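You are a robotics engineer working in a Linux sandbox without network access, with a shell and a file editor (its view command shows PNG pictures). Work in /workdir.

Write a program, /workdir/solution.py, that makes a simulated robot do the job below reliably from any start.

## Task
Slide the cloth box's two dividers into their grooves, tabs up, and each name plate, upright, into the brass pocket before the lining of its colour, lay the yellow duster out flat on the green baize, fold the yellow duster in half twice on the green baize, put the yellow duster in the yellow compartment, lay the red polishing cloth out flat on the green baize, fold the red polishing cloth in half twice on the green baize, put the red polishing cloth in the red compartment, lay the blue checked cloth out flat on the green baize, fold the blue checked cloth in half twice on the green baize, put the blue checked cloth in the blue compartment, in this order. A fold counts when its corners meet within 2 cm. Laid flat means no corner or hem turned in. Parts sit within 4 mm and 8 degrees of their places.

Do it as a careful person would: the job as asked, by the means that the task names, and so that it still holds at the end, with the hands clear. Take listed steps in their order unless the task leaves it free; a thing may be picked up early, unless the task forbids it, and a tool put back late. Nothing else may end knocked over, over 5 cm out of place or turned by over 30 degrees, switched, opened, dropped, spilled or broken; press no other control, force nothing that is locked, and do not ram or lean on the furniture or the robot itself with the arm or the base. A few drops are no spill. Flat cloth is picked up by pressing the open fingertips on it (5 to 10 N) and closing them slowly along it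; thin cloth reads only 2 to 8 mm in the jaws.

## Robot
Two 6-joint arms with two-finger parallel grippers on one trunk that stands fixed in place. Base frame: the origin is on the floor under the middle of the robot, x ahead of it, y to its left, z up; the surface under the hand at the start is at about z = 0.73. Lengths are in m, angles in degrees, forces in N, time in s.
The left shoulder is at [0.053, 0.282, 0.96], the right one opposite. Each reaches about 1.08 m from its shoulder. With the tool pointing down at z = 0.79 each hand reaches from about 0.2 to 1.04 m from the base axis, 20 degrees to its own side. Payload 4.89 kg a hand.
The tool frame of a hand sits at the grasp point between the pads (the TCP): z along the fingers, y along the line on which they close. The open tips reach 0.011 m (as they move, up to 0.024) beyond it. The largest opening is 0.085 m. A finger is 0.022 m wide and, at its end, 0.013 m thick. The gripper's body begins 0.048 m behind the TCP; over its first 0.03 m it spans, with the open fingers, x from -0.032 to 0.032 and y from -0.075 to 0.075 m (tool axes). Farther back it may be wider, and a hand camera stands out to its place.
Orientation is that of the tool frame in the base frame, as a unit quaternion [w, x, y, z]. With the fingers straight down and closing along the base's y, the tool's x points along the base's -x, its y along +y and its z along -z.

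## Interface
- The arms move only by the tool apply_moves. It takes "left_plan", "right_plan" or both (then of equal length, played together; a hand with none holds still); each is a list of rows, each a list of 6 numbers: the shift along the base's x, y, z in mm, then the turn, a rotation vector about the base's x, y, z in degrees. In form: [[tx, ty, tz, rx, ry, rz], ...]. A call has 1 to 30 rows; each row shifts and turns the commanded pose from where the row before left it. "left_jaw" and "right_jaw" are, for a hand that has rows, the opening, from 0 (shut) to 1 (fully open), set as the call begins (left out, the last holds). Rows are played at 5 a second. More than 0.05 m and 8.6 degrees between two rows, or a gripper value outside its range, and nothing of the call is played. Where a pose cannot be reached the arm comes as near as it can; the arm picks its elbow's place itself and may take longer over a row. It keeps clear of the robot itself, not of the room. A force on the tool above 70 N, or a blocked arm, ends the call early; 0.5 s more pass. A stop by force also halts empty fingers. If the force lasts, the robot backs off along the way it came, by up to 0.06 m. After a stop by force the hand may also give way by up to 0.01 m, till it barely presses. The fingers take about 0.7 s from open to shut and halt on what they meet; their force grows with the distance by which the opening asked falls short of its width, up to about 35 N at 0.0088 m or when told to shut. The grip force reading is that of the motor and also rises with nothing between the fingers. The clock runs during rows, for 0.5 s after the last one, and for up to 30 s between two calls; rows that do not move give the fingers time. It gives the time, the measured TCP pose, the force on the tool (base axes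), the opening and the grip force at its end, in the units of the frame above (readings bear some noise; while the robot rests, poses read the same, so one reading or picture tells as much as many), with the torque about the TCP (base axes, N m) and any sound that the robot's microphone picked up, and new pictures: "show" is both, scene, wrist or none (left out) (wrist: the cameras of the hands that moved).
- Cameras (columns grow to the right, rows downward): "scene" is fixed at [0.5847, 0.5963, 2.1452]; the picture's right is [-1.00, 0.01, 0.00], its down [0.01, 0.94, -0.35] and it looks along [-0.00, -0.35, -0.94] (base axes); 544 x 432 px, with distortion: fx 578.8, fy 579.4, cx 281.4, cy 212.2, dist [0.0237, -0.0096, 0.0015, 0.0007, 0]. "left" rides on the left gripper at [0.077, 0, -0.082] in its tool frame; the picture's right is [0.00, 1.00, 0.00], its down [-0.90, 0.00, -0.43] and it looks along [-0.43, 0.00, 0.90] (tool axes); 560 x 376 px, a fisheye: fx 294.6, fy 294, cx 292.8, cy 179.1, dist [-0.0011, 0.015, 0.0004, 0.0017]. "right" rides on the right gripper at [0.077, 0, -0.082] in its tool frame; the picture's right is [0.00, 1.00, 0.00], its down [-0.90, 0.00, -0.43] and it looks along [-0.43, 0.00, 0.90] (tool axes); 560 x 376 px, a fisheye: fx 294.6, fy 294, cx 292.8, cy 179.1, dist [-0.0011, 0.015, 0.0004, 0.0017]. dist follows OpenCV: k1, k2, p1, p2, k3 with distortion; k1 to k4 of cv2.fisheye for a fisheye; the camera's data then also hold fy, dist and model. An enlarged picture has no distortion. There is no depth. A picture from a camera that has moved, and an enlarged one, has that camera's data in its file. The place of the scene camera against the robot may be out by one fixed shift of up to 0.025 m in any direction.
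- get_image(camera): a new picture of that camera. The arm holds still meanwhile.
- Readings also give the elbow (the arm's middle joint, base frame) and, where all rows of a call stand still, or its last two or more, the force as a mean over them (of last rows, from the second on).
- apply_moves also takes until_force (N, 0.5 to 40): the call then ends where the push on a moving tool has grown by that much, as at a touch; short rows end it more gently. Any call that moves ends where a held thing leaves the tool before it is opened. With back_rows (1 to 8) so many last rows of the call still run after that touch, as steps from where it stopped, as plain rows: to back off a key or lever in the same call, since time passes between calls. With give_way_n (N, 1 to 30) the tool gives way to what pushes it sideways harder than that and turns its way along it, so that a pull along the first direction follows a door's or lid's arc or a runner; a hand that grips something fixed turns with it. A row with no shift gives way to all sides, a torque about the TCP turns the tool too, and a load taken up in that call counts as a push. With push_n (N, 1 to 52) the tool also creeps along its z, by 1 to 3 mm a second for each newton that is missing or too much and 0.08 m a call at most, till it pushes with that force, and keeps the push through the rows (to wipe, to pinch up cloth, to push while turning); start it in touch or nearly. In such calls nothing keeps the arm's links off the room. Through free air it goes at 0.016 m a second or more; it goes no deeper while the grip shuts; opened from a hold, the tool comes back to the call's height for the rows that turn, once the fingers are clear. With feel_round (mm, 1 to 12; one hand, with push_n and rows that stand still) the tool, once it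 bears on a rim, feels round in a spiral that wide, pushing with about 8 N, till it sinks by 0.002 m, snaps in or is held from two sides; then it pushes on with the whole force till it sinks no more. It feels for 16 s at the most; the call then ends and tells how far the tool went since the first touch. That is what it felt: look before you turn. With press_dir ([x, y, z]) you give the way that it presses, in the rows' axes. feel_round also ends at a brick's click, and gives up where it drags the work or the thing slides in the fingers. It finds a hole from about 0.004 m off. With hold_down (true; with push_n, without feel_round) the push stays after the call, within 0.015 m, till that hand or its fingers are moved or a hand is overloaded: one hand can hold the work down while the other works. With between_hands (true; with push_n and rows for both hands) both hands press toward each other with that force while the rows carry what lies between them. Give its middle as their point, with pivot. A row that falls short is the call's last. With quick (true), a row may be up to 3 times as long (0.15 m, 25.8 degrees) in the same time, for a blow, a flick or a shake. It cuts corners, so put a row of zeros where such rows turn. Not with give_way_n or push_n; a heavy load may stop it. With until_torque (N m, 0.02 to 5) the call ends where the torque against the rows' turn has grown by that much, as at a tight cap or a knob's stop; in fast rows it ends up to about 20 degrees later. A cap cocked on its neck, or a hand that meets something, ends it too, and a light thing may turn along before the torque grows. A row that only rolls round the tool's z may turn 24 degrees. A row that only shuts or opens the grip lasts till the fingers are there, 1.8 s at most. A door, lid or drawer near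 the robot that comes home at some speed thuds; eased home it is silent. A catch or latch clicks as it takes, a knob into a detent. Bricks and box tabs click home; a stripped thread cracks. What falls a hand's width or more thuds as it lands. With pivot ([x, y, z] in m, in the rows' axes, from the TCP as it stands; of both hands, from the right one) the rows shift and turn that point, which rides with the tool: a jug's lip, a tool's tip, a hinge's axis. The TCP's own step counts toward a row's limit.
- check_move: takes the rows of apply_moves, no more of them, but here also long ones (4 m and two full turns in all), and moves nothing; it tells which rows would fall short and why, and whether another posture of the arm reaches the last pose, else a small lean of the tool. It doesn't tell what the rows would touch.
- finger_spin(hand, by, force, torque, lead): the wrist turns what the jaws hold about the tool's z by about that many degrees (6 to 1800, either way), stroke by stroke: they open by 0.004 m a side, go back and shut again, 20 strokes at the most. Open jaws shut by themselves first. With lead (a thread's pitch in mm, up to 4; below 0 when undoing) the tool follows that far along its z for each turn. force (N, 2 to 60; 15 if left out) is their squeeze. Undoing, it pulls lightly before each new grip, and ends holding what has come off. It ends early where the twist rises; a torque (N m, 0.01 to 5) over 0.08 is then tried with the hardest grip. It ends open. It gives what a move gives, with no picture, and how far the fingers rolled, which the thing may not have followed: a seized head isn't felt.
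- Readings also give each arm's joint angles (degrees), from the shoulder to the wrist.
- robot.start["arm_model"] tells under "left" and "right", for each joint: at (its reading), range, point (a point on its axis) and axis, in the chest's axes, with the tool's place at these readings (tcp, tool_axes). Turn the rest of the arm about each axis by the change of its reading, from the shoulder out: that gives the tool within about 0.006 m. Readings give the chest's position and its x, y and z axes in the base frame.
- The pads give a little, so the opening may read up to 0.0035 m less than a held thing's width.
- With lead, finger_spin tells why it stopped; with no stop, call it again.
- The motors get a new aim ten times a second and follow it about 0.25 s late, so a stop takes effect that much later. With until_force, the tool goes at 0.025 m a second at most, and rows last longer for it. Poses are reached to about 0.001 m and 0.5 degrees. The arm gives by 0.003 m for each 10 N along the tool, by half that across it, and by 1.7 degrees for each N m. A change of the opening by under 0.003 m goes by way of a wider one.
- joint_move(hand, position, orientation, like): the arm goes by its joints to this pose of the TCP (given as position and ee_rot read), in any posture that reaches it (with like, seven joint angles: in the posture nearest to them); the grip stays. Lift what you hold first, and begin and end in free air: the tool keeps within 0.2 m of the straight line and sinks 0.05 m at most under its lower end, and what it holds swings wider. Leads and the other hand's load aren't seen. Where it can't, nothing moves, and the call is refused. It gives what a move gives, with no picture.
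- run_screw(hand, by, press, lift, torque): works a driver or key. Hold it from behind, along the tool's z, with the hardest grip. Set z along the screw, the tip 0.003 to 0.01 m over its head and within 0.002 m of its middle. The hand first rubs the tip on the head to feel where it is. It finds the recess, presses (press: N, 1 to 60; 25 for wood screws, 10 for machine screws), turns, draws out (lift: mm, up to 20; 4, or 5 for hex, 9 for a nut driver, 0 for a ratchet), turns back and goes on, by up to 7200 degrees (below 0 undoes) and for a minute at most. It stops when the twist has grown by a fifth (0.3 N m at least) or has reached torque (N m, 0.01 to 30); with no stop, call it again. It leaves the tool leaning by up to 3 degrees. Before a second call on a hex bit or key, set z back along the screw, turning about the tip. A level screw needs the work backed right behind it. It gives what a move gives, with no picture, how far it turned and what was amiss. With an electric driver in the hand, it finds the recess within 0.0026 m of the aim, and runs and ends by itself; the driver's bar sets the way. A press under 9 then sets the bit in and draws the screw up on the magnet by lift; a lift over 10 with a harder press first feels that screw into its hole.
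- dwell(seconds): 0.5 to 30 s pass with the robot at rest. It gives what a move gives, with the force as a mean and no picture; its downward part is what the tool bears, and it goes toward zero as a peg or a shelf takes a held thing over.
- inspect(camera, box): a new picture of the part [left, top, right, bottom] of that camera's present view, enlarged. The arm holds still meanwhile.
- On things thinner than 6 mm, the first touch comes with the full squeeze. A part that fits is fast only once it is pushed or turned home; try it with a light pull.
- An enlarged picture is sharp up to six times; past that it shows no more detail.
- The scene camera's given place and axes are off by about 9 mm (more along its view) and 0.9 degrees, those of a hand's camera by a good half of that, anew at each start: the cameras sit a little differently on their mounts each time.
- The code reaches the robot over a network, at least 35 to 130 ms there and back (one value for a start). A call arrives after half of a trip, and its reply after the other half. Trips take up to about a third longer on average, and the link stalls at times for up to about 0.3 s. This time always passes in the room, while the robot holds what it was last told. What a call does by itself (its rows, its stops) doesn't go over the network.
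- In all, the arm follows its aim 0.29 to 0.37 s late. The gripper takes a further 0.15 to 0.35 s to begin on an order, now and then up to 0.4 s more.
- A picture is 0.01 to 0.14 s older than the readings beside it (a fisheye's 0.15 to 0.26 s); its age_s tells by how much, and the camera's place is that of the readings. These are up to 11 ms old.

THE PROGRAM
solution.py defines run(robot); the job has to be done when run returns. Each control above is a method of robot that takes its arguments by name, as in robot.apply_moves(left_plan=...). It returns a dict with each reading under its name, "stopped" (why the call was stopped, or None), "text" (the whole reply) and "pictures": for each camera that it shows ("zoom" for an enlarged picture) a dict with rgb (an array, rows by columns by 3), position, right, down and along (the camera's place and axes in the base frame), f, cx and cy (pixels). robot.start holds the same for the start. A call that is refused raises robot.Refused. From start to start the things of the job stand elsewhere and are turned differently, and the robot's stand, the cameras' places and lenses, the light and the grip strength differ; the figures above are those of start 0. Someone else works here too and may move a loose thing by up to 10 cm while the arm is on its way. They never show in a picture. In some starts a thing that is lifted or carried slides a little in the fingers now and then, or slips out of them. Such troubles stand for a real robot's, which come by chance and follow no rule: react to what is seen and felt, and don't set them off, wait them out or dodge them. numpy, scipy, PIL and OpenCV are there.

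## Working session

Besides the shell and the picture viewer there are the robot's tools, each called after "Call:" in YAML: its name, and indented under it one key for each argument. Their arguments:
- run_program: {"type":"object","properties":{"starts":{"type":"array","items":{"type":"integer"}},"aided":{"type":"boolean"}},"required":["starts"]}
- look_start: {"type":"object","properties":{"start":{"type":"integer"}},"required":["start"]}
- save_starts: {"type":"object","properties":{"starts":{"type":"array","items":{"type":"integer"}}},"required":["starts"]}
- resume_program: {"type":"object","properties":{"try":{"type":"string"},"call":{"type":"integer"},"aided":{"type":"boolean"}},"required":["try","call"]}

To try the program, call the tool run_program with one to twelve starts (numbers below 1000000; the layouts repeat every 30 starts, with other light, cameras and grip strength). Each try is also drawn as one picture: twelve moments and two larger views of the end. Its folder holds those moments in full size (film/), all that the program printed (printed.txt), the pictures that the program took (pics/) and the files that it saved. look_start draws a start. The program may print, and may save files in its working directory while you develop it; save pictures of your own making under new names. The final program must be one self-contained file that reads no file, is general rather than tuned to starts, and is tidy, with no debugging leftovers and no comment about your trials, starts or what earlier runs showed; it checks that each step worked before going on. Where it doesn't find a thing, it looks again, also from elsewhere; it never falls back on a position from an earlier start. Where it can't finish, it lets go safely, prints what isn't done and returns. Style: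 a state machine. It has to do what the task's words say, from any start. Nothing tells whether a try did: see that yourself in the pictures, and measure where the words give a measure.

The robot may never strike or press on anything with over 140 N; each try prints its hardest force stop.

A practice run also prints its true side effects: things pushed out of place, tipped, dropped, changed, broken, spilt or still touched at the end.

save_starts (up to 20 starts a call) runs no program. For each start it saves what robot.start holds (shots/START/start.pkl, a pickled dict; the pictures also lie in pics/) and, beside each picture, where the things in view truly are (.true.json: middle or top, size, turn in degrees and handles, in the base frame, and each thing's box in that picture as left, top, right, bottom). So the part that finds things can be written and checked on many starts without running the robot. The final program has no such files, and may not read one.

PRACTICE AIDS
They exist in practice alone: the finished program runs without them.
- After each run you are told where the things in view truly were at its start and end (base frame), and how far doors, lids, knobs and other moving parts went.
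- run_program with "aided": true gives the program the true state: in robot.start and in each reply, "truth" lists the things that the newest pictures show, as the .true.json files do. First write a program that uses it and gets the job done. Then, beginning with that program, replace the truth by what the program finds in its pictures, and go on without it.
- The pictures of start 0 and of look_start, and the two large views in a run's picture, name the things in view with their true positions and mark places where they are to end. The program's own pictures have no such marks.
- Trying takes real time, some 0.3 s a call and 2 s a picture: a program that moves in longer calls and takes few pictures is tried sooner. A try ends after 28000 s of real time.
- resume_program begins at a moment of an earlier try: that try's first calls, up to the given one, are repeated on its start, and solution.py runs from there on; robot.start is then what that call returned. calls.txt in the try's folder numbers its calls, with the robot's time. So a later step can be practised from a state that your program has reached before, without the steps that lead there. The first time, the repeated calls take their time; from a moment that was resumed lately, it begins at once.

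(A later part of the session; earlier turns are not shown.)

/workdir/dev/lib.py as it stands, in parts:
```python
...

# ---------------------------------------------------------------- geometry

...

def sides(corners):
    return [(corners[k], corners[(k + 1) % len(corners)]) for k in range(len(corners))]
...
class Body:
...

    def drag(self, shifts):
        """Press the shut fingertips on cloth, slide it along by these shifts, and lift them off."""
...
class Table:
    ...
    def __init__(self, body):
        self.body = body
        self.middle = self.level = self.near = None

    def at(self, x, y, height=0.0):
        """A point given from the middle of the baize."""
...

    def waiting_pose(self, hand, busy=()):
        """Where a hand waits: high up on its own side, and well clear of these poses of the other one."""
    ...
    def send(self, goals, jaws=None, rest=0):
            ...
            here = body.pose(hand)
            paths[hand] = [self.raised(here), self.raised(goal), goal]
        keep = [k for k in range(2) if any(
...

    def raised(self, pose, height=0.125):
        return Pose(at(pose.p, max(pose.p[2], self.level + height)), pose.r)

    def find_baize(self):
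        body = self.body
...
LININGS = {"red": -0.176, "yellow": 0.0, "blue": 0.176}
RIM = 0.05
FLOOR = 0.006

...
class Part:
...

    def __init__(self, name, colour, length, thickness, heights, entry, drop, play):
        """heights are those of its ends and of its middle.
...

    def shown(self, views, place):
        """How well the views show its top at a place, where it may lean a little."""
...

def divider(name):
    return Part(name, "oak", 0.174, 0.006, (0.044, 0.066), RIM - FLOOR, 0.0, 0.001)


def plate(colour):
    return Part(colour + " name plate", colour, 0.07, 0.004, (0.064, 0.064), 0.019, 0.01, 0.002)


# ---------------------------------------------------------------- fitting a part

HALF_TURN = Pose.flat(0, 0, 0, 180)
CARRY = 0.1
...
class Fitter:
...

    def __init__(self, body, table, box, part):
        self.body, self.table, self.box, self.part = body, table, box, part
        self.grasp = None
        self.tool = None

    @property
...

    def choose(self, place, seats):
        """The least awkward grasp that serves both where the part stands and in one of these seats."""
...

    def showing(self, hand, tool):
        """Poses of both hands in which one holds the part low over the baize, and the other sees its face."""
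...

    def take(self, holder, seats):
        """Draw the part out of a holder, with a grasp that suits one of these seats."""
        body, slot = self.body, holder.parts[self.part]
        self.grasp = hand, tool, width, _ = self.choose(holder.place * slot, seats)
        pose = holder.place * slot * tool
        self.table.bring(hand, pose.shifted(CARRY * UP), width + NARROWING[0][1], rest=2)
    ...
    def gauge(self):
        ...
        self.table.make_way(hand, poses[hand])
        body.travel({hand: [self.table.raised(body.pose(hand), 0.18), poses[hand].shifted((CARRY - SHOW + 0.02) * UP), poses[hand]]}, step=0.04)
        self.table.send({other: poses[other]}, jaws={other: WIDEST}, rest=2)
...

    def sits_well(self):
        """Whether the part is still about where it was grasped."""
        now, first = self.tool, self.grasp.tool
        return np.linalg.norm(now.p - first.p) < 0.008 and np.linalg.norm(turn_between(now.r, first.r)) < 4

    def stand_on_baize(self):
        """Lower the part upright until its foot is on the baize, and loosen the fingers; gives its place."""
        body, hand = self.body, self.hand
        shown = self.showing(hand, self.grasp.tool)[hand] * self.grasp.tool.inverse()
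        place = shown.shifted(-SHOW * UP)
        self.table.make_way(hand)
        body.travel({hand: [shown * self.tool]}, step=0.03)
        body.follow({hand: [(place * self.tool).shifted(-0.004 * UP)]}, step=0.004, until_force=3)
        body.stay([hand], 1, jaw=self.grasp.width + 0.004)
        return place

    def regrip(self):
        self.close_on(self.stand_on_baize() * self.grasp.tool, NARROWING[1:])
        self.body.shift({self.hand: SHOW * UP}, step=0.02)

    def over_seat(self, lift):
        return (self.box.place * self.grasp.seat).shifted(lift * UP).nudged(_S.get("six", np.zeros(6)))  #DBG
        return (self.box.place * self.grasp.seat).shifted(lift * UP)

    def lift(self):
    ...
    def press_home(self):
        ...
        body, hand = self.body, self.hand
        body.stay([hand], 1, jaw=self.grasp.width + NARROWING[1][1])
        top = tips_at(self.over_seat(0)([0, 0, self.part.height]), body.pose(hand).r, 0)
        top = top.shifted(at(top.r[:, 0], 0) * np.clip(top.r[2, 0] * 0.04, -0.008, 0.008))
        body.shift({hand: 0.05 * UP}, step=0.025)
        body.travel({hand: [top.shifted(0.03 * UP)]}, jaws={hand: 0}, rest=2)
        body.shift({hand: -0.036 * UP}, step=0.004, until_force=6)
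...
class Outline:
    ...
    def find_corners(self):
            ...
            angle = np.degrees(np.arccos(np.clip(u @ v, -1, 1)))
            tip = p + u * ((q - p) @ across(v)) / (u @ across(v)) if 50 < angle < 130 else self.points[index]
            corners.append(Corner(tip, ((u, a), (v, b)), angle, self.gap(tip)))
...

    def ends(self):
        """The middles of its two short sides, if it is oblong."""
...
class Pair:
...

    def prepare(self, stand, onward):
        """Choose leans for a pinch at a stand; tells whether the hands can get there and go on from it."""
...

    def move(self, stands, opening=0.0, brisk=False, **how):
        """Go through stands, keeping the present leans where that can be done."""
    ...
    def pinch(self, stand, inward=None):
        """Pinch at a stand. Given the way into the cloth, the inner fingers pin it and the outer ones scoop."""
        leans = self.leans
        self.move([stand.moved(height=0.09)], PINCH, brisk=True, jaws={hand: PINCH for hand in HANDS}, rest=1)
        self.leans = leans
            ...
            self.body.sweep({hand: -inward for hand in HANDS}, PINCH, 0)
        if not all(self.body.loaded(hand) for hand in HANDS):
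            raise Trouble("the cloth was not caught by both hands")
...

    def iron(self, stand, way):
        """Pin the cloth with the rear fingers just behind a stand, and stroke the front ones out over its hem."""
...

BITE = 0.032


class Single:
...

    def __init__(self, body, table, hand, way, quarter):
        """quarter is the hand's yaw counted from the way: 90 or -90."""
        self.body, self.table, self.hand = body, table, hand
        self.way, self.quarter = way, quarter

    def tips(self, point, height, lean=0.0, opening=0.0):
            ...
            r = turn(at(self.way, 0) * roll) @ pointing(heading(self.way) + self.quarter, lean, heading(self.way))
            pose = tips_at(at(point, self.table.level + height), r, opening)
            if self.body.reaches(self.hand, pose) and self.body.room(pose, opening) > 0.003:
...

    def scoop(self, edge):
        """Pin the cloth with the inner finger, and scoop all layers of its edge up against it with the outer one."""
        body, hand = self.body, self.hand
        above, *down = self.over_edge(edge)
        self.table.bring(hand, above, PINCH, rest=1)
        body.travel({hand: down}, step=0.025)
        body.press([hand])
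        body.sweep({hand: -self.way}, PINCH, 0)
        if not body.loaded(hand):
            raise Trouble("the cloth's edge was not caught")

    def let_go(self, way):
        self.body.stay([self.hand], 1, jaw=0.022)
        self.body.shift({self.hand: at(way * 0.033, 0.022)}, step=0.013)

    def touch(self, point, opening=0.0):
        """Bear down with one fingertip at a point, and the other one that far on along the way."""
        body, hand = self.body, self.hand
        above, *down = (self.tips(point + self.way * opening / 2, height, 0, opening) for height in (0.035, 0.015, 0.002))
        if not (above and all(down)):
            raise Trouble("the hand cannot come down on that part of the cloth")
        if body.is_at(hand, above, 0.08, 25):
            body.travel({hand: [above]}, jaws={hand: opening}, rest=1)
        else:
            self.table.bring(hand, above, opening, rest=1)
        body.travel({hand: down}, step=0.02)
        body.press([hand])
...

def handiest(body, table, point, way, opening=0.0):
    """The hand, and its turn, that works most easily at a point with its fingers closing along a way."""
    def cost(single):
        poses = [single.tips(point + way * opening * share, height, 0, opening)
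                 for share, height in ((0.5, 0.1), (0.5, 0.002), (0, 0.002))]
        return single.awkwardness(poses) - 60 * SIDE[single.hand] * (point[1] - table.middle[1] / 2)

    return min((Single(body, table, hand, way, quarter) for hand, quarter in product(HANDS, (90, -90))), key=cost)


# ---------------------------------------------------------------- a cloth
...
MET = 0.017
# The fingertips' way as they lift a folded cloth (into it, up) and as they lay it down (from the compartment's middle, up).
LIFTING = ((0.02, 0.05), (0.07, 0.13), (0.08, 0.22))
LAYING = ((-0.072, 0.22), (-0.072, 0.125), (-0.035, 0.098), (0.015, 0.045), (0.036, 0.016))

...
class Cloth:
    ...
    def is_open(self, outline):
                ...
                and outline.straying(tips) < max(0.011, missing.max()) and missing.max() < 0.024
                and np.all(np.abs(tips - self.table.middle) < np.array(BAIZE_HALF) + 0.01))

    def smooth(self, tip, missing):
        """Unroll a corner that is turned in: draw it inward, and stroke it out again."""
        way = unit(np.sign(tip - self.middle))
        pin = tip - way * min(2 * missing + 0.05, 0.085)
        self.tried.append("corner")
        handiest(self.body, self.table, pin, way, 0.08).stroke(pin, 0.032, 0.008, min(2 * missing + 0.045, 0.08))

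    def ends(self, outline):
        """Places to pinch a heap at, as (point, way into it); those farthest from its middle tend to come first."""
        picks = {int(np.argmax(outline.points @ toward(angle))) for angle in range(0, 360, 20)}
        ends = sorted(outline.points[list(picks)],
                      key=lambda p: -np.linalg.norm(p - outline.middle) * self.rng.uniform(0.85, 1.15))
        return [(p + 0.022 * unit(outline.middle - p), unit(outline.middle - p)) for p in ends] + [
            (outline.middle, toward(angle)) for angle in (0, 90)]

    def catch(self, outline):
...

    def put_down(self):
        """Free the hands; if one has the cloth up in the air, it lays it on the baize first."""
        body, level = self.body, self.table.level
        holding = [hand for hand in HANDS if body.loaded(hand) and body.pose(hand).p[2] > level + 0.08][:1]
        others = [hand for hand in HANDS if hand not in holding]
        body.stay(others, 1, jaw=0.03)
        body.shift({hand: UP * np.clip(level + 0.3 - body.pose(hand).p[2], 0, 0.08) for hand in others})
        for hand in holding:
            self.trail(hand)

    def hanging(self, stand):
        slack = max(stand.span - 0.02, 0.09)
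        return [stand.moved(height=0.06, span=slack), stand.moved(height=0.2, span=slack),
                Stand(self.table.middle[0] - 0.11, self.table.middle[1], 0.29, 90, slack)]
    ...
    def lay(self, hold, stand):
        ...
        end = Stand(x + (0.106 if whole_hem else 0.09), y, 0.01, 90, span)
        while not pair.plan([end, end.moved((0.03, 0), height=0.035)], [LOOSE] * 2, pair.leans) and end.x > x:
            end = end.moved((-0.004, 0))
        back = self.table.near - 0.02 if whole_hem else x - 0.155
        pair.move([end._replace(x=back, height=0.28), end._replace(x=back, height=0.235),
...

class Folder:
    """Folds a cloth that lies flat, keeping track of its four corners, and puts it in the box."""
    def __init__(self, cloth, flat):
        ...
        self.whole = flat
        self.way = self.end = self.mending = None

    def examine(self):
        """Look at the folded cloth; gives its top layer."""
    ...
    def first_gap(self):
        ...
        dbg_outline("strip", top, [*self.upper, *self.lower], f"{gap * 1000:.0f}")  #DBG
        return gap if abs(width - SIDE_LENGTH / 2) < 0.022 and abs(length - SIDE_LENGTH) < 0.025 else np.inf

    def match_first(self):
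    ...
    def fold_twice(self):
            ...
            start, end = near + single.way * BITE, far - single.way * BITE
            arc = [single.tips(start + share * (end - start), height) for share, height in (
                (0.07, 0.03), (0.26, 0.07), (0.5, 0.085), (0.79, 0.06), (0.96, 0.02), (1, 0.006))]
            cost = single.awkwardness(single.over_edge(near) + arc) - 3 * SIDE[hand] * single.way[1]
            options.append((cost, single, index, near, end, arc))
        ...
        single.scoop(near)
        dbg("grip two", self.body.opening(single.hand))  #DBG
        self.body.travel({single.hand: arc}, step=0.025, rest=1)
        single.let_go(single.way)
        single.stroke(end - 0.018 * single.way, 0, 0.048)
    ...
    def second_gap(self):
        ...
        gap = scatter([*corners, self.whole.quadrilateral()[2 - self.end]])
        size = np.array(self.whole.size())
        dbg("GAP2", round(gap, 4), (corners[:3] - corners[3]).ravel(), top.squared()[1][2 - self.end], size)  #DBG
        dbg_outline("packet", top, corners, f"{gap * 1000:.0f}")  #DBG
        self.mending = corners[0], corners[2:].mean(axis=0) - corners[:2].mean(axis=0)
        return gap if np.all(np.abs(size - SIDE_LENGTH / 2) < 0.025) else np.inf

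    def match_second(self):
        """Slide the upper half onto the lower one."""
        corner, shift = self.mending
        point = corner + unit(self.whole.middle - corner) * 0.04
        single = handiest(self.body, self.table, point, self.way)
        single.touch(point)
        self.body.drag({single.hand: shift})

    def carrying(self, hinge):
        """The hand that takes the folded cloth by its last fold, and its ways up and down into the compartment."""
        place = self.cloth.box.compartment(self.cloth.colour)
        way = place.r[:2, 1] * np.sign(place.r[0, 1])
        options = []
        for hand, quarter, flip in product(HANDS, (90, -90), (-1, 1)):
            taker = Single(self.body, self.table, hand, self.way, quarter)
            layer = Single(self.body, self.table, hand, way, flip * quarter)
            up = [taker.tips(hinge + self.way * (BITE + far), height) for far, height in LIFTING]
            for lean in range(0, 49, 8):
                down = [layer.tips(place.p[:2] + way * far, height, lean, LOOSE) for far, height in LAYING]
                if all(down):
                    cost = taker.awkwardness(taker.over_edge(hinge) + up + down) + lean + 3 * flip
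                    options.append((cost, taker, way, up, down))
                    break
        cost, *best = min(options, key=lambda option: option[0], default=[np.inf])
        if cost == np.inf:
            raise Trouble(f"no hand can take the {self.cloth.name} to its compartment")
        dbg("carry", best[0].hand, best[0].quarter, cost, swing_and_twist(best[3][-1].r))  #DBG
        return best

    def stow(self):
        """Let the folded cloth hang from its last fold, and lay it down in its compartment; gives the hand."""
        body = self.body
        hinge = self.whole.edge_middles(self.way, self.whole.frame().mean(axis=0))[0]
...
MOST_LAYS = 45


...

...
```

```bash
cd /workdir; cp -r src /tmp/src_027; cat > /tmp/ed1.py <<'E'
import sys; sys.path.insert(0,'/workdir/dev')
from ed import *
# J
sub('e_',"if 50 < angle < 130 else self.points[index]","if abs(u @ across(v)) > 0.76 else self.points[index]")
# B
sub('c_',"paths[hand] = [self.raised(here), self.raised(goal), goal]","paths[hand] = [self.raised(hand, here), self.raised(hand, goal), goal]")
cut('c_',"    def raised(self","    def find_baize",'''    def raised(self, hand, pose, height=0.125):
        """The pose lifted to at least this height, and drawn toward the shoulder if the arm is too short for that."""
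        arm, lifted = self.body.arms[hand], Pose(at(pose.p, max(pose.p[2], self.level + height)), pose.r)
        drawn = (lifted.shifted(at(unit((arm.base - pose.p)[:2]) * far, 0)) for far in np.arange(0, 0.06, 0.005))
        return next((pose for pose in drawn if arm.slack(pose) > 0), lifted)

    def untangle(self):
        """Move the hands up and apart by small steps, one at a time, until the arms are well clear of each other."""
        body = self.body
        for _ in range(8):
            poses = {hand: body.pose(hand) for hand in HANDS}
            if body.clearance(poses) > 0.04:
                return
            steps = [{hand: poses[hand].shifted(0.04 * unit(way))} for hand in HANDS
                     for way in product((-1, 0, 1), (-1, 0, 1), (0, 1)) if any(way)]
            for step in sorted(steps, key=lambda step: -body.clearance({**poses, **step})):
                (hand, pose), = step.items()
                if body.reaches(hand, pose) and body.room(pose, body.jaws[hand]) > 0.003 and body.passable({hand: [pose]}):
                    body.follow({hand: [pose]}, step=0.02)
                    break

    def supports(self, points, margin):
        """Whether these points are over the table, at least so far from its edges."""
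        low, high = self.bounds
        return bool(np.all(np.asarray(points) > low + margin) and np.all(np.asarray(points) < high - margin))

''')
sub('d_',"self.table.raised(body.pose(hand), 0.18)","self.table.raised(hand, body.pose(hand), 0.18)")
# C and the table's edge
cut('f_',"    def prepare(self","    def move(self",'''    def on_table(self, stand):
        """The stand and opening for a pinch in which no finger comes down beyond the table's near edge."""
        inward = stand.front * np.sign(stand.front[0])
        beyond = self.table.near + 0.004 - min(stand.point(hand)[0] for hand in HANDS) + inward[0] * PINCH / 2
        narrowing = np.clip(beyond / max(inward[0], 0.3), 0, PINCH / 2)
        return stand.moved(inward * narrowing / 2), PINCH - narrowing

    def prepare(self, stand, onward):
        """Choose leans for a pinch at a stand; tells whether the hands can get there and go on from it."""
        stand, opening = self.on_table(stand)
        planned = abs(stand.angle - 90) < 115 and opening > 0.027 and self.plan([stand, stand], [opening, 0])
        route = planned and self.route([stand.moved(height=0.09), stand, *onward], leans=planned[0])
        if route and self.body.passable({hand: [pose.shifted([0, -0.006 * SIDE[hand], 0]) for pose in path]
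                                         for hand, path in route[1].items()}):
            self.leans = planned[0]
            return True
        return False

''')
cut('f_','''        leans = self.leans
        self.move([stand.moved(height=0.09)], PINCH''',"        if not all(self.body.loaded(hand)",'''        (stand, opening), leans = self.on_table(stand), self.leans
        self.move([stand.moved(height=0.09)], opening, brisk=True, jaws={hand: opening for hand in HANDS}, rest=1)
        self.leans = leans
        self.move([stand.moved(height=0.02), stand.moved(height=0.0005)], opening, step=0.025)
        if inward is None:
            self.body.pinch(HANDS)
        else:
            self.body.press(HANDS)
            self.body.sweep({hand: -inward for hand in HANDS}, opening, 0)
''')
# A
cut('f_',"    def iron(self","    def drag(self",'''    def ironing(self, stand, way, width):
        """The stand from which to iron a hem that was laid down at another, and the plan for a stroke so wide."""
        start = stand.moved(-0.014 * way, height=0.0005, tilt=0.0)
        return start, self.plan([start, start.moved(way * width / 2)], [0, width], self.leans)

    def iron(self, stand, way):
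        """Pin the cloth with the rear fingers, and stroke the front ones out over its hem as far as there is room."""
        for width in (0.034, 0.028, 0.023, 0.017, 0.011):
            start, planned = self.ironing(stand, way, width)
            if planned:
                self.leans = planned[0]
                self.move([start.moved(height=0.035)], jaws={hand: 0 for hand in HANDS}, rest=1)
                self.move([start], step=0.015)
                self.body.press(HANDS)
                self.body.sweep({hand: way for hand in HANDS}, 0, width)
                self.body.shift({hand: 0.04 * UP for hand in HANDS})
                return

''')
sub('g_','''        while not pair.plan([end, end.moved((0.03, 0), height=0.035)], [LOOSE] * 2, pair.leans) and end.x > x:
            end = end.moved((-0.004, 0))
''','''        while end.x > x and not (pair.plan([end], [LOOSE]) and (end.x < x + 0.078 or pair.ironing(end, toward(0), 0.023)[1])):
            end = end.moved((-0.003, 0))
''')
sub('g_',"np.array(BAIZE_HALF) + 0.01))","np.array(BAIZE_HALF) + 0.013))")
cut('g_',"    def put_down(self","    def hanging(self",'''    def put_down(self):
        """Free the hands; if one has the cloth up in the air, it lays it on the baize first."""
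        body, level = self.body, self.table.level
        holding = [hand for hand in HANDS if body.loaded(hand) and body.pose(hand).p[2] > level + 0.12][:1]
        others = [hand for hand in HANDS if hand not in holding]
        body.stay(others, 1, jaw=0.03)
        for hand in others:
            body.follow({hand: [self.table.raised(hand, body.pose(hand))]})
        self.table.untangle()
        for hand in holding:
            self.trail(hand)

''')
sub('g_','''        return [(p + 0.022 * unit(outline.middle - p), unit(outline.middle - p)) for p in ends] + [
            (outline.middle, toward(angle)) for angle in (0, 90)]
''','''        places = [(p + 0.022 * unit(outline.middle - p), unit(outline.middle - p)) for p in ends]
        places += [(outline.middle, toward(angle)) for angle in (0, 90)]
        return [(point, way) for point, way in places if self.table.supports([point - way * PINCH / 2, point + way * PINCH / 2], 0.003)]
''')
# H
cut('f_',"def handiest(",None,'''def handiest(body, table, point, way, opening=0.0):
    """The hand, and its turn, that works most easily at a point with its fingers closing along a way; or None."""
    def cost(single):
        poses = [single.tips(point + way * opening * share, height, 0, opening * 2 * share)
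                 for share, height in ((0, 0.1), (0, 0.002), (0.25, 0.002), (0.5, 0.002), (0.5, 0.04))]
        return single.awkwardness(poses) - 60 * SIDE[single.hand] * (point[1] - table.middle[1] / 2)

    best = min((Single(body, table, hand, way, quarter) for hand, quarter in product(HANDS, (90, -90))), key=cost)
    return best if cost(best) < np.inf else None
''')
cut('g_',"    def smooth(self","    def ends(self",'''    def smooth(self, tip, missing):
        """Unroll a corner that is turned in: draw it inward, and stroke it out again; tells whether there was room."""
        way = unit(np.sign(tip - self.middle))
        pin, width = tip - way * min(2 * missing + 0.05, 0.085), min(2 * missing + 0.045, 0.08)
        single = handiest(self.body, self.table, pin, way, width)
        if single:
            self.tried.append("corner")
            single.stroke(pin, 0.032, 0.008, width)
        return bool(single)

''')
sub('z_','''            if cloth.tried[-3:] != ["corner"] * 3:
                dbg_outline("ear", outline, tips, "ear")  #DBG
                cloth.smooth(tips[np.argmax(missing)], missing.max())
                return State.SPREAD
''','''            dbg_outline("ear", outline, tips, "ear")  #DBG
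            dbg("ear", missing)  #DBG
            if cloth.tried[-2:] != ["corner"] * 2 and cloth.smooth(tips[np.argmax(missing)], missing.max()):
                return State.SPREAD
''')
# F: scoop again after a wide grip
cut('f_',"    def scoop(self","    def touch(self",'''    def scoop(self, edge):
        """Pin the cloth with the inner finger, and scoop all layers of its edge up against it with the outer one.

        A thick grip is a wad that leaves some layers loose: that is stroked out, and the edge is taken a little off.
        """
        body, hand = self.body, self.hand
        self.table.bring(hand, self.over_edge(edge)[0], PINCH, rest=1)
        for aside in (0.0, 0.007, -0.007):
            down = self.over_edge(edge + across(self.way) * aside + self.way * aside / 2)[1:]
            if not all(down):
                break
            body.travel({hand: down}, step=0.025)
            body.press([hand])
            body.sweep({hand: -self.way}, PINCH, 0)
            dbg("grip", "scoop", body.opening(hand))  #DBG
            if body.loaded(hand) and body.opening(hand) < THICKEST_GRIP:
                return
            body.sweep({hand: -self.way}, 0, PINCH)
            body.shift({hand: 0.025 * UP})
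        raise Trouble("the cloth's edge was not caught")

    def let_go(self):
        self.body.stay([self.hand], 1, jaw=0.022)
        self.body.shift({self.hand: at(self.way * 0.036, 0.022)}, step=0.013)

''')
sub('f_',"BITE = 0.032\n","BITE = 0.032\nTHICKEST_GRIP = 0.0068\n")
sub('h_','''            arc = [single.tips(start + share * (end - start), height) for share, height in (
                (0.07, 0.03), (0.26, 0.07), (0.5, 0.085), (0.79, 0.06), (0.96, 0.02), (1, 0.006))]
''','''            arc = [single.tips(start + share * (end - start), height, lean) for share, height, lean in TURNING]
            arc = [single.tips(start + share * (end - start), height, lean * _S.get("lean", 1)) for share, height, lean in TURNING]  #DBG
''')
sub('g_','''# The fingertips' way as they lift''','''# The fingertips' way as they turn a strip's end over: the share of the way, their height and their lean.
TURNING = ((0.07, 0.03, 0), (0.26, 0.07, -12), (0.5, 0.088, -28), (0.79, 0.066, -40), (0.96, 0.024, -40), (1, 0.008, -40))
# The fingertips' way as they lift''')
sub('g_',"LAYING = ((-0.072, 0.22), (-0.072, 0.125), (-0.035, 0.098), (0.015, 0.045), (0.036, 0.016))",
"LAYING = ((-0.058, 0.22), (-0.058, 0.145), (-0.08, 0.118), (-0.04, 0.092), (0.008, 0.042), (0.022, 0.017), (0.04, 0.015))\nLEAVING = ((0.05, 0.04), (0.03, 0.1), (-0.04, 0.14))")
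sub('h_','''        dbg("grip two", self.body.opening(single.hand))  #DBG
''','')
sub('h_',"single.let_go(single.way)","single.let_go()")
# D
sub('h_',"        return gap if abs(width - SIDE_LENGTH / 2) < 0.022 and abs(length - SIDE_LENGTH) < 0.025 else np.inf\n",
"        neat = abs(width - SIDE_LENGTH / 2) < 0.022 and abs(length - SIDE_LENGTH) < 0.025 and top.area > 0.028\n        return gap if neat else np.inf\n")
sub('h_',"return gap if np.all(np.abs(size - SIDE_LENGTH / 2) < 0.025) else np.inf","return gap if is_packet(self.whole, top) else np.inf")
sub('h_','''        size = np.array(self.whole.size())
        dbg("GAP2", round(gap, 4), (corners[:3] - corners[3]).ravel(), top.squared()[1][2 - self.end], size)  #DBG
''','''        dbg("GAP2", round(gap, 4), (corners[:3] - corners[3]).ravel(), top.squared()[1][2 - self.end], np.array(self.whole.size()), top.area)  #DBG
''')
sub('h_','''class Folder:''','''def is_packet(whole, top):
    """Whether a cloth's outline and its top layer are those of one that is folded twice."""
    return np.all(np.abs(np.array(whole.size()) - SIDE_LENGTH / 2) < 0.026) and top.area > 0.0125


class Folder:''')
E
python3 /tmp/ed1.py; python3 build.py exp/e20.py
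```

```text
(no output)
```

```bash
cd /workdir; cat > /tmp/ed2.py <<'E'
import sys; sys.path.insert(0,'/workdir/dev')
from ed import *
sub('g_',"(0.96, 0.024, -40), (1, 0.008, -40))","(0.96, 0.026, -40), (1, 0.012, -40))")
sub('f_',"body.is_at(hand, above, 0.08, 25)","body.is_at(hand, above, 0.09, 50)")
sub('f_','''    def __init__(self, body, table, hand, way, quarter):
        """quarter is the hand's yaw counted from the way: 90 or -90."""
        self.body, self.table, self.hand = body, table, hand
        self.way, self.quarter = way, quarter
''','''    def __init__(self, body, table, hand, way, quarter, floor=0.0):
        """quarter is the hand's yaw counted from the way, 90 or -90; floor is the height of what the cloth lies on."""
        self.body, self.table, self.hand = body, table, hand
        self.way, self.quarter, self.level = way, quarter, table.level + floor
''')
sub('f_',"tips_at(at(point, self.table.level + height), r, opening)","tips_at(at(point, self.level + height), r, opening)")
sub('f_',"def handiest(body, table, point, way, opening=0.0):","def handiest(body, table, point, way, opening=0.0, floor=0.0):")
sub('f_',"Single(body, table, hand, way, quarter) for hand, quarter in product(HANDS, (90, -90))), key=cost)","Single(body, table, hand, way, quarter, floor) for hand, quarter in product(HANDS, (90, -90))), key=cost)")
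sub('h_',"        self.way = self.end = self.mending = None\n","        self.way = self.end = self.mending = None\n        self.hand = self.empty = self.open_corner = None\n")
sub('h_',"self.mending = corners[0], corners[2:].mean(axis=0) - corners[:2].mean(axis=0)","self.mending = corners[0], corners[2:].mean(axis=0) - corners[:2].mean(axis=0), 0.0")
cut('h_',"    def match_second(self",None,'''    def match_second(self):
        """Slide the upper half onto the lower one."""
        corner, shift, floor = self.mending
        point = corner + unit(self.whole.middle - corner) * 0.04
        single = handiest(self.body, self.table, point, self.way, floor=floor)
        if single:
            single.touch(point)
            self.body.drag({single.hand: shift})

    def carrying(self, hinge):
        """The hand that takes the folded cloth by its last fold, and its ways up and down into the compartment."""
        place = self.cloth.box.compartment(self.cloth.colour)
        way = place.r[:2, 1] * np.sign(place.r[0, 1])
        options = []
        for hand, quarter, flip in product(HANDS, (90, -90), (-1, 1)):
            taker = Single(self.body, self.table, hand, self.way, quarter)
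            layer = Single(self.body, self.table, hand, way, flip * quarter)
            up = [taker.tips(hinge + self.way * (BITE + far), height) for far, height in LIFTING]
            for lean in range(0, 49, 8):
                down = [layer.tips(place.p[:2] + way * far, height, lean, LOOSE) for far, height in LAYING + LEAVING]
                if all(down):
                    cost = taker.awkwardness(taker.over_edge(hinge) + up + down) + lean + 10 * flip
                    options.append((cost, taker, up, down, -way + flip * np.sign(across(self.way)[0]) * across(way)))
                    break
        cost, *best = min(options, key=lambda option: option[0], default=[np.inf])
        if cost == np.inf:
            raise Trouble(f"no hand can take the {self.cloth.name} to its compartment")
        dbg("carry", best[0].hand, best[0].quarter, cost, swing_and_twist(best[2][-1].r), best[3])  #DBG
        return best

    def view_into_box(self):
        """An enlargement of the compartment, from over it."""
        body, box, hand = self.body, self.cloth.box, self.hand
        for _ in range(2):
            self.table.bring(hand, body.viewpoint(hand, box.compartment(self.cloth.colour).p, 0.26, 0, 8), WIDEST, rest=2)
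            view = body.look(hand)
            if box.fit([view]):
                return body.zoom(view, box.compartment(self.cloth.colour)(rectangle(0.09, 0.09, 0.02)), 0.03)
            box.locate()
        raise Trouble(f"the {self.cloth.colour} compartment was not made out")

    def stow(self):
        """Let the folded cloth hang from its last fold, and lay it down in its compartment."""
        body = self.body
        hinge = self.whole.edge_middles(self.way, self.whole.frame().mean(axis=0))[0]
        self.hand = self.carrying(hinge)[0].hand
        self.empty = self.view_into_box()
        taker, up, down, self.open_corner = self.carrying(hinge)
        hand = taker.hand
        self.table.make_way(hand, *down)
        taker.scoop(hinge)
        body.travel({hand: up}, step=0.03)
        body.travel({hand: down[:1]}, step=0.035, rest=2)
        body.travel({hand: down[1:3]}, step=0.02)
        body.travel({hand: down[3:len(LAYING)]}, step=0.01, until_force=10)
        body.stay([hand], 1, jaw=LOOSE)
        body.travel({hand: down[len(LAYING):]}, step=0.02)

    def stowed_gap(self):
        """How far the top layer's corner is from those under it, as the cloth lies in its compartment."""
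        view, colour = self.view_into_box(), self.cloth.colour
        place = self.cloth.box.compartment(colour)
        plan = Plan(place.p[:2] - 0.125, place.p[:2] + 0.125, place.p[2] + 0.004, 0.001)
        now, before = (cv2.GaussianBlur(seen.colours(plan.points), (0, 0), 1) for seen in (view, self.empty))
        lighter = np.max((now + 4) / (before + 4), axis=-1) > 1.22
        mask = coloured(now, colour) & (lighter | none_of(colour, "mahogany")(before))
        _S["picture"] = now * (0.6 + 0.4 * mask[..., None])  #DBG
        dbg("STOWED", colour, place.p, place.yaw)  #DBG
        self.whole = Outline(morph(morph(mask, cv2.MORPH_CLOSE, 5), cv2.MORPH_OPEN, 9), plan)
        dbg_outline("stowed", self.whole)  #DBG
        top = top_layer([view], colour, self.whole)
        upper, lower = (max(corners, key=lambda corner: corner @ self.open_corner)
                        for corners in (top.own_corners(), self.whole.quadrilateral()))
        self.mending, self.way = (upper, lower - upper, FLOOR + 0.002), place.r[:2, 0]
        inside = np.abs(place.inverse()([at(point, 0) for point in self.whole.points])[:, :2]).max() < 0.1
        dbg("GAP3", round(np.linalg.norm(lower - upper), 4), upper - lower, inside, np.array(self.whole.size()), top.area, self.whole.middle - place.p[:2])  #DBG
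        dbg_outline("boxed", top, [upper, lower], f"{np.linalg.norm(lower - upper) * 1000:.0f}")  #DBG
        return np.linalg.norm(lower - upper) if inside and is_packet(self.whole, top) else np.inf
''')
# parts
cut('d_',"    def __init__(self, name, colour, length","    def shown(self",'''    def __init__(self, name, colour, length, thickness, heights, entry, drop, play, spans, word=None):
        """heights are those of its ends and of its middle.

        entry is the depth of its seat, drop how much of that it may slide down by itself, and
        play how much longer the seat is. spans are the places where fingers can take it by two
        opposite edges, as (x, z, the axis across, width), and word is what is written on it.
        """
        self.name, self.colour, self.entry, self.drop, self.play = name, colour, entry, drop, play
        self.length, self.thickness, self.height, self.spans, self.word = length, thickness, heights[1], spans, word
        self.middle = np.array([0, 0, self.height / 2])
        self.edges = silhouette(length / 2, thickness / 2 - 0.0006, 0, heights[0], between(colour, "green"))
        self.solids = [solid(0, 0, length / 2, thickness / 2, heights[0]), solid(0, 0, 0.035, thickness / 2, heights[1])]
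        self.corners = np.vstack([rectangle(length / 2, thickness / 2, z) for z in (0, self.height)])
        self.top = np.array([(x, 0, self.height - z) for x in np.linspace(-0.024, 0.024, 13) for z in (0.003, 0.006, 0.009)])
        inner, outer = (ring(length / 2 + more, heights[0] / 2 + more, 0, (0, heights[0] / 2), 0.008)[:, [0, 2, 1]]
                        for more in (-0.004, 0.004))
        self.marks = [(any_of(colour), inner), (none_of(colour), outer[outer[:, 2] < heights[0]])]
        self.face = np.vstack([np.array(list(product(np.linspace(-1, 1, 9) * (length / 2 - 0.002), [0],
                                                     np.linspace(0.002, heights[0] - 0.002, 6)))), self.top[::4]])
        self.around = outer[(outer[:, 2] < heights[0]) | (np.abs(outer[:, 0]) > 0.04) | (heights[0] == heights[1])]

''')
cut('d_',"def divider(name)","# ------",'''def divider(name):
    return Part(name, "oak", 0.174, 0.006, (0.044, 0.066), RIM - FLOOR, 0.0, 0.001,
                [(-0.064, 0.022, 2, 0.044), (0.064, 0.022, 2, 0.044), (0, 0.033, 2, 0.066)])


def plate(colour):
    return Part(colour + " name plate", colour, 0.07, 0.004, (0.064, 0.064), 0.019, 0.01, 0.002,
                [(0, 0.036, 0, 0.07), (0, 0.032, 2, 0.064)], WORDS[colour])


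''')
sub('d_',"RIM = 0.05\n",'WORDS = {"yellow": "DUST", "red": "ROUGE", "blue": "HANDS"}\nRIM = 0.05\n')
cut('d_',"    def choose(self","    def showing(self",'''    def ways_to_seat(self, hands, holds, place, seats):
        """The best of these holds that go on from a place into one of these seats, as (cost, grasp)."""
        options = []
        for hand, seat in product(hands, [seat * flip for seat in seats for flip in (Pose([0, 0, 0]), HALF_TURN)]):
            arm, goal = self.body.arms[hand], (self.box.place * seat).shifted(self.part.drop * UP)
            for cost, tool, width in holds(hand):
                if any(cost > best for best, _ in options):
                    break
                if tool.r[2, 2] < -0.6 and self.fits_at(hand, goal, tool, width) and self.showing(hand, tool):
                    poses = [goal * tool, place * tool]
                    cost += abs(arm.yaw(poses[0]) - arm.yaw(poses[1])) / 20 + sum(
                        abs(arm.yaw(pose) - arm.heading(pose)) / 15 + 2 * hypot(*pose.p - arm.base) for pose in poses)
                    options.append((cost, Grasp(hand, tool, width, seat)))
        return options

    def choose(self, place, seats, hands=HANDS):
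        """The least awkward grasp that serves both where the part stands and in one of these seats; or None."""
        options = self.ways_to_seat(
            hands, lambda hand: (hold for hold in self.holds() if self.fits_at(hand, place, *hold[1:])), place, seats)
        return cheapest(options)

''')
sub('d_','''        self.grasp = hand, tool, width, _ = self.choose(holder.place * slot, seats)
''','''        self.grasp = self.choose(holder.place * slot, seats)
        if not self.grasp:
            raise Trouble(f"no hand can take the {self.part.name} to its place")
        hand, tool, width, _ = self.grasp
        dbg("grasp", hand, width, swing_and_twist((holder.place * slot * tool).r), tool.p)  #DBG
''')
sub('a_','''def sides(corners):''','''def cheapest(options):
    """The choice of the least cost among pairs (cost, choice); None if there is none."""
    return min(options, key=lambda option: option[0], default=(0, None))[1]


def sides(corners):''')
cut('d_',"    def sits_well(self","    def over_seat(self",'''    def sits_well(self):
        """Whether the part can go into its seat as it sits in the fingers now."""
        return self.fits_at(self.hand, self.over_seat(self.part.drop), self.tool, self.grasp.width)

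    def lay_down(self):
        """Put the part down on the baize so that it comes to lie flat."""
        body, hand, inside = self.body, self.hand, self.tool.inverse()
        options = []
        for yaw, lean, azimuth in product((0, 90, -90), (0, 22, 45), (0, 90, -90, 180)):
            pose = Pose([0, 0, 0], pointing(yaw, lean, azimuth))
            lowest = min((pose * inside)(self.part.corners)[:, 2].min(), pose(hand_points(self.grasp.width))[:, 2].min())
            pose = pose.shifted(self.table.shared_spot() - at((pose * inside)(self.part.middle), lowest))
            if all(body.reaches(hand, pose.shifted(lift * UP)) for lift in (0, CARRY)):
                options.append((abs(yaw) / 900 + lean / 300 - abs((pose * inside).r[2, 1]), pose))
        pose = cheapest(options)
        if not pose:
            raise Trouble(f"the {self.part.name} cannot be laid on the baize")
        self.table.make_way(hand, pose)
        body.travel({hand: [self.table.raised(hand, body.pose(hand), 0.2), pose.shifted(CARRY * UP), pose.shifted(0.02 * UP)]})
        body.follow({hand: [pose.shifted(0.001 * UP)]}, step=0.005, until_force=3)
        body.stay([hand], 1, jaw=self.grasp.width + 0.012)
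        body.shift({hand: -0.06 * pose.r[:, 2]}, step=0.02)

''')
sub('c_','''    def waiting_pose(self''','''    def shared_spot(self, height=0.0):
        """A point over the baize that both hands reach well."""
        return self.at(-0.03, np.clip(-self.middle[1], -0.07, 0.07), height)

    def waiting_pose(self''')
sub('c_',"        self.middle = self.level = self.near = None\n","        self.middle = self.level = self.near = None\n        self.first_views = []\n")
E
python3 /tmp/ed2.py
cat > src/dd_stray.py <<'E'
# ---------------------------------------------------------------- a part that has got away

def lettering(word, size):
    """A word as a picture of this width and height."""
    ink = cv2.putText(np.zeros((120, 420), np.uint8), word, (20, 90), cv2.FONT_HERSHEY_SIMPLEX, 3, 255, 14)
    left, top, width, height = cv2.boundingRect(ink)
    return cv2.resize(ink[top:top + height, left:left + width], size, interpolation=cv2.INTER_AREA).astype(np.float32)


class Finder:
    """Finds a part however it has come to lie. A guess is the place of its middle and a rotation vector."""

    def __init__(self, body, table, part):
        self.body, self.table, self.part = body, table, part
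        self.rng = np.random.default_rng(0)
        self.clues = []

    def evidence(self, view):
        """For each pixel, how much it speaks for the part: most where its colour has come up since the job began."""
        table, colour = self.table, self.part.colour
        first = min(table.first_views, key=lambda first: np.linalg.norm(first.pose.p - view.pose.p))
        ground = view.on_level(np.indices(view.size).T, table.level + 0.004)
        now, before = (cv2.blur(rgb, (3, 3)) for rgb in (view.rgb, first.colours(ground)))
        own = coloured(view.rgb, colour) & (~coloured(view.rgb, "yellow") | (colour != "oak"))
        own = morph(own, cv2.MORPH_CLOSE, 2 * int(0.003 * view.focal[0] / (view.pose.p[2] - table.level)) + 1)
        new = ~coloured(before, colour)
        if np.linalg.norm(first.pose.p - view.pose.p) < 0.006:
            new |= np.abs(np.log((now + 10) / (before + 10))).max(axis=-1) > 0.2
        new = (morph(new & own, cv2.MORPH_OPEN, 3) & table.supports(ground, -0.05)).astype(np.uint8)
        for name, solids in self.body.obstacles.items():
            for place, half in solids if colour == "oak" and name.endswith(("block", "divider")) else ():
                corners = view.project(place(list(product(*zip(-half - 0.002, half + 0.002)))))
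                cv2.fillConvexPoly(new, cv2.convexHull(corners.astype(np.int32)), 0)
        return cv2.GaussianBlur(np.where(own, 0.2 + 0.8 * new, -0.5).astype(np.float32), (0, 0), 1)

    def rate(self, guesses):
        """How well the clues show the part's face, and not the room round it, at each of these guesses."""
        part, axes = self.part, Rotation.from_rotvec(guesses[:, 3:]).as_matrix()
        points = guesses[:, None, :3] + (np.vstack([part.face, part.around]) - part.middle) @ axes.transpose(0, 2, 1)
        total = 50 * np.minimum(points[:, :len(part.face), 2].min(axis=1) - self.table.level, 0)
        for view, weights in self.clues:
            sight = view.pose.p - guesses[:, :3]
            slant = np.abs(np.sum(sight * axes[:, :, 1], axis=1)) / np.linalg.norm(sight, axis=1)
            face, around = np.split(sample(weights, view.project(points)), [len(part.face)], axis=1)
            total += (slant + 0.1) * (face.mean(axis=1) - 0.7 * np.maximum(around, 0).mean(axis=1))
        return total

    def anneal(self, guesses, spread):
        """Vary the best guesses by less and less; gives the best one."""
        for scale in np.geomspace(spread, 0.0004, 14):
            best = guesses[np.argsort(-self.rate(guesses))[:40]]
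            noise = self.rng.normal(size=(1000, 6)) * scale * self.rng.uniform(0.3, 1, (1000, 1)) * np.repeat([1, 25], 3)
            guesses = np.vstack([best, np.repeat(best, 25, axis=0) + noise])
        return guesses[np.argmax(self.rate(guesses))]

    def first_guesses(self):
        """Guesses along the rays of the telling pixels, half of them lying flat."""
        points = [view.on_level(pixels, self.table.level + self.rng.triangular(0, 0, 0.07, (len(pixels), 1)))
                  for view, weights in self.clues for pixels in [np.argwhere(weights > 0.8)[:, ::-1]]]
        if sum(map(len, points)) < 150:
            return None
        flat = Rotation.from_euler("xz", [(90, yaw) for yaw in self.rng.uniform(0, 360, 4000)], degrees=True)
        return np.hstack([self.rng.choice(np.vstack(points), 8000),
                          np.vstack([flat.as_rotvec(), Rotation.random(4000, self.rng).as_rotvec()])])

    def turned(self, guess, angle):
        """A guess turned in its own plane."""
        return np.r_[guess[:3], (Rotation.from_rotvec(guess[3:]) * Rotation.from_euler("y", angle, degrees=True)).as_rotvec()]

    def place_of(self, guess):
        """The part's pose at a guess; one that is nearly level is taken as level."""
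        r = Rotation.from_rotvec(guess[3:]).as_matrix()
        if abs(r[2, 1]) > cos(radians(7)):
            r = turn(np.degrees(cross(r[:, 1], UP)) * np.sign(r[2, 1])) @ r
        return Pose(guess[:3] - r @ self.part.middle, r)

    def legibility(self, view, guess):
        """How well the part's word reads upright in a view."""
        place = self.place_of(guess)
        facing = np.sign(place.inverse()(view.pose.p)[1])
        z, x = np.mgrid[0.012:-0.012:48j, -0.032:0.032:128j]
        seen = view.colours(place(self.part.middle + facing * np.dstack([-x, 0 * x + self.part.thickness / 2, facing * z])))
        ink = np.linalg.norm(seen - np.median(seen, axis=(0, 1)), axis=-1)
        dbg_image("word", seen)  #DBG
        return max(cv2.matchTemplate(cv2.GaussianBlur(ink, (0, 0), 1.5), cv2.GaussianBlur(lettering(self.part.word, size), (0, 0), 1.5),
                                     cv2.TM_CCOEFF_NORMED).max() for size in product(range(96, 122, 3), range(18, 34, 3)))

    def find(self, ahead):
        """The part's pose, and whether it is certain which edge is its top; None if it is not seen."""
        self.clues = [(view, self.evidence(view)) for view in self.table.overview(ahead)]
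        guesses = self.first_guesses()
        if guesses is None:
            return None
        guess = self.anneal(guesses, 0.012)
        dbg("rough", guess, self.rate(guess[None]))  #DBG
        if self.rate(guess[None])[0] < 0.15:
            return None
        self.clues += [(view, self.evidence(view)) for view in self.table.close_views(guess[:3], 0.26, 0.16)]
        turns = (0, 90, 180, 270) if self.part.word else (0, 180)
        guesses = [self.anneal(np.tile(self.turned(guess, angle), (40, 1)), 0.007) for angle in turns[:2]]
        guess, certain = guesses[np.argmax(self.rate(np.array(guesses)))], True
        if self.part.word:
            view = self.body.zoom(self.clues[-1][0], self.place_of(guess)(self.part.corners))
            scores = [self.legibility(view, self.turned(guess, angle)) for angle in turns]
            second, best = sorted(scores)[-2:]
            dbg("word", np.array(scores))  #DBG
            certain = best > 0.5 and best - second > 0.06
            if certain:
                guess = self.anneal(np.tile(self.turned(guess, turns[np.argmax(scores)]), (40, 1)), 0.002)
        dbg_found(self, guess)  #DBG
        return (self.place_of(guess), certain) if self.rate(guess[None])[0] > 0.3 else None


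class Retriever(Fitter):
    """A fitter that can also pick the part up from where it has fallen."""

    def any_holds(self):
        """Ways to hold the part from any side, as (the tool's pose in the part's frame, width)."""
        part, axes = self.part, np.eye(3)
        for (x, z, axis, width), side, sense, lean in product(part.spans, (1, -1), (1, -1), (0, 22, -22, 45, -45)):
            down = turn(axes[axis] * lean) @ axes[1] * -side
            tips = np.array([x, side * (0.011 * abs(sin(radians(lean))) - part.thickness / 2), z])
            yield Pose(tips - tip_reach(width) * down, np.column_stack([cross(sense * axes[axis], down), sense * axes[axis], down])), width
        for angle, sense, depth in product(range(0, 360, 30), (1, -1), (0.022, 0.013)):
            down = turn(axes[1] * angle) @ UP
            rim = min(part.length / 2 / max(abs(down[0]), 1e-9), part.height / 2 / max(abs(down[2]), 1e-9))
            tips = part.middle - down * (rim - depth)
            if np.linalg.norm(part.face - tips, axis=1).min() < 0.012:
                yield Pose(tips - tip_reach(0) * down, np.column_stack([cross(sense * axes[1], down), sense * axes[1], down])), part.thickness

    def approach_to(self, pose):
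        return [pose.shifted(CARRY * UP - 0.03 * pose.r[:, 2]), pose.shifted(-0.03 * pose.r[:, 2]), pose]

    def leeway(self, pose, width):
        """The least gap round a hand that comes in to a pose and shuts there; its fingertips may touch down."""
        stages = [(pose.shifted(0.004 * UP), width), *((mark.shifted(0.001 * UP), width + 0.012) for mark in self.approach_to(pose)[1:])]
        return min(min(self.body.room(mark, opening), mark(hand_points(opening))[:, 2].min() - self.table.level + 0.001)
                   for mark, opening in stages)

    def takeable(self, hand, place, least=0.001):
        """The holds by which a hand can take the part at a place, as (cost, tool, width), the best first."""
        found = []
        for tool, width in self.any_holds():
            pose, arm = place * tool, self.body.arms[hand]
            if pose.r[2, 2] < -0.55 and all(self.body.reaches(hand, mark) for mark in self.approach_to(pose)):
                leeway = self.leeway(pose, width)
                if leeway > least:
                    found.append((30 * pose.r[2, 2] + abs(arm.yaw(pose) - arm.heading(pose)) / 15 + 10 * hypot(*pose.p - arm.base)
                                  + 100 * abs(tool.p[0]) - 2000 * min(leeway, 0.004) + self.rng.uniform(0, 5), tool, width))
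        return sorted(found, key=lambda entry: entry[0])

    def handing_place(self, hand, tool):
        """Where the part passes from this hand to the other, both of them leaning outward."""
        up, through = unit([0, -SIDE[hand], 1]), unit([0, -SIDE[hand], -1]) * np.sign(tool.r[1, 2])
        return Pose(self.table.shared_spot(0.07), np.column_stack([cross(through, up), through, up]))

    def taking_over(self, grasp, seats):
        """The other hand's grasp by which a part that is held by one end can go on to its seat; or None."""
        hand, tool = grasp.hand, grasp.tool
        place = self.handing_place(hand, tool)
        if abs(tool.r[1, 2]) < 0.99 or abs(tool.p[0]) < 0.05 or not self.body.reaches(hand, place * tool):
            return None
        other = self.choose(place, seats, [OTHER[hand]])
        return other if other and self.body.clearance({hand: place * tool, other.hand: place * other.tool}) > -0.002 else None

    def pick_up(self, place, seats):
        """Take the part where it lies, if it can be by a grasp that leads on to one of these seats; tells whether it was taken."""
        body, part = self.body, self.part
        holds = {hand: self.takeable(hand, place) for hand in HANDS}
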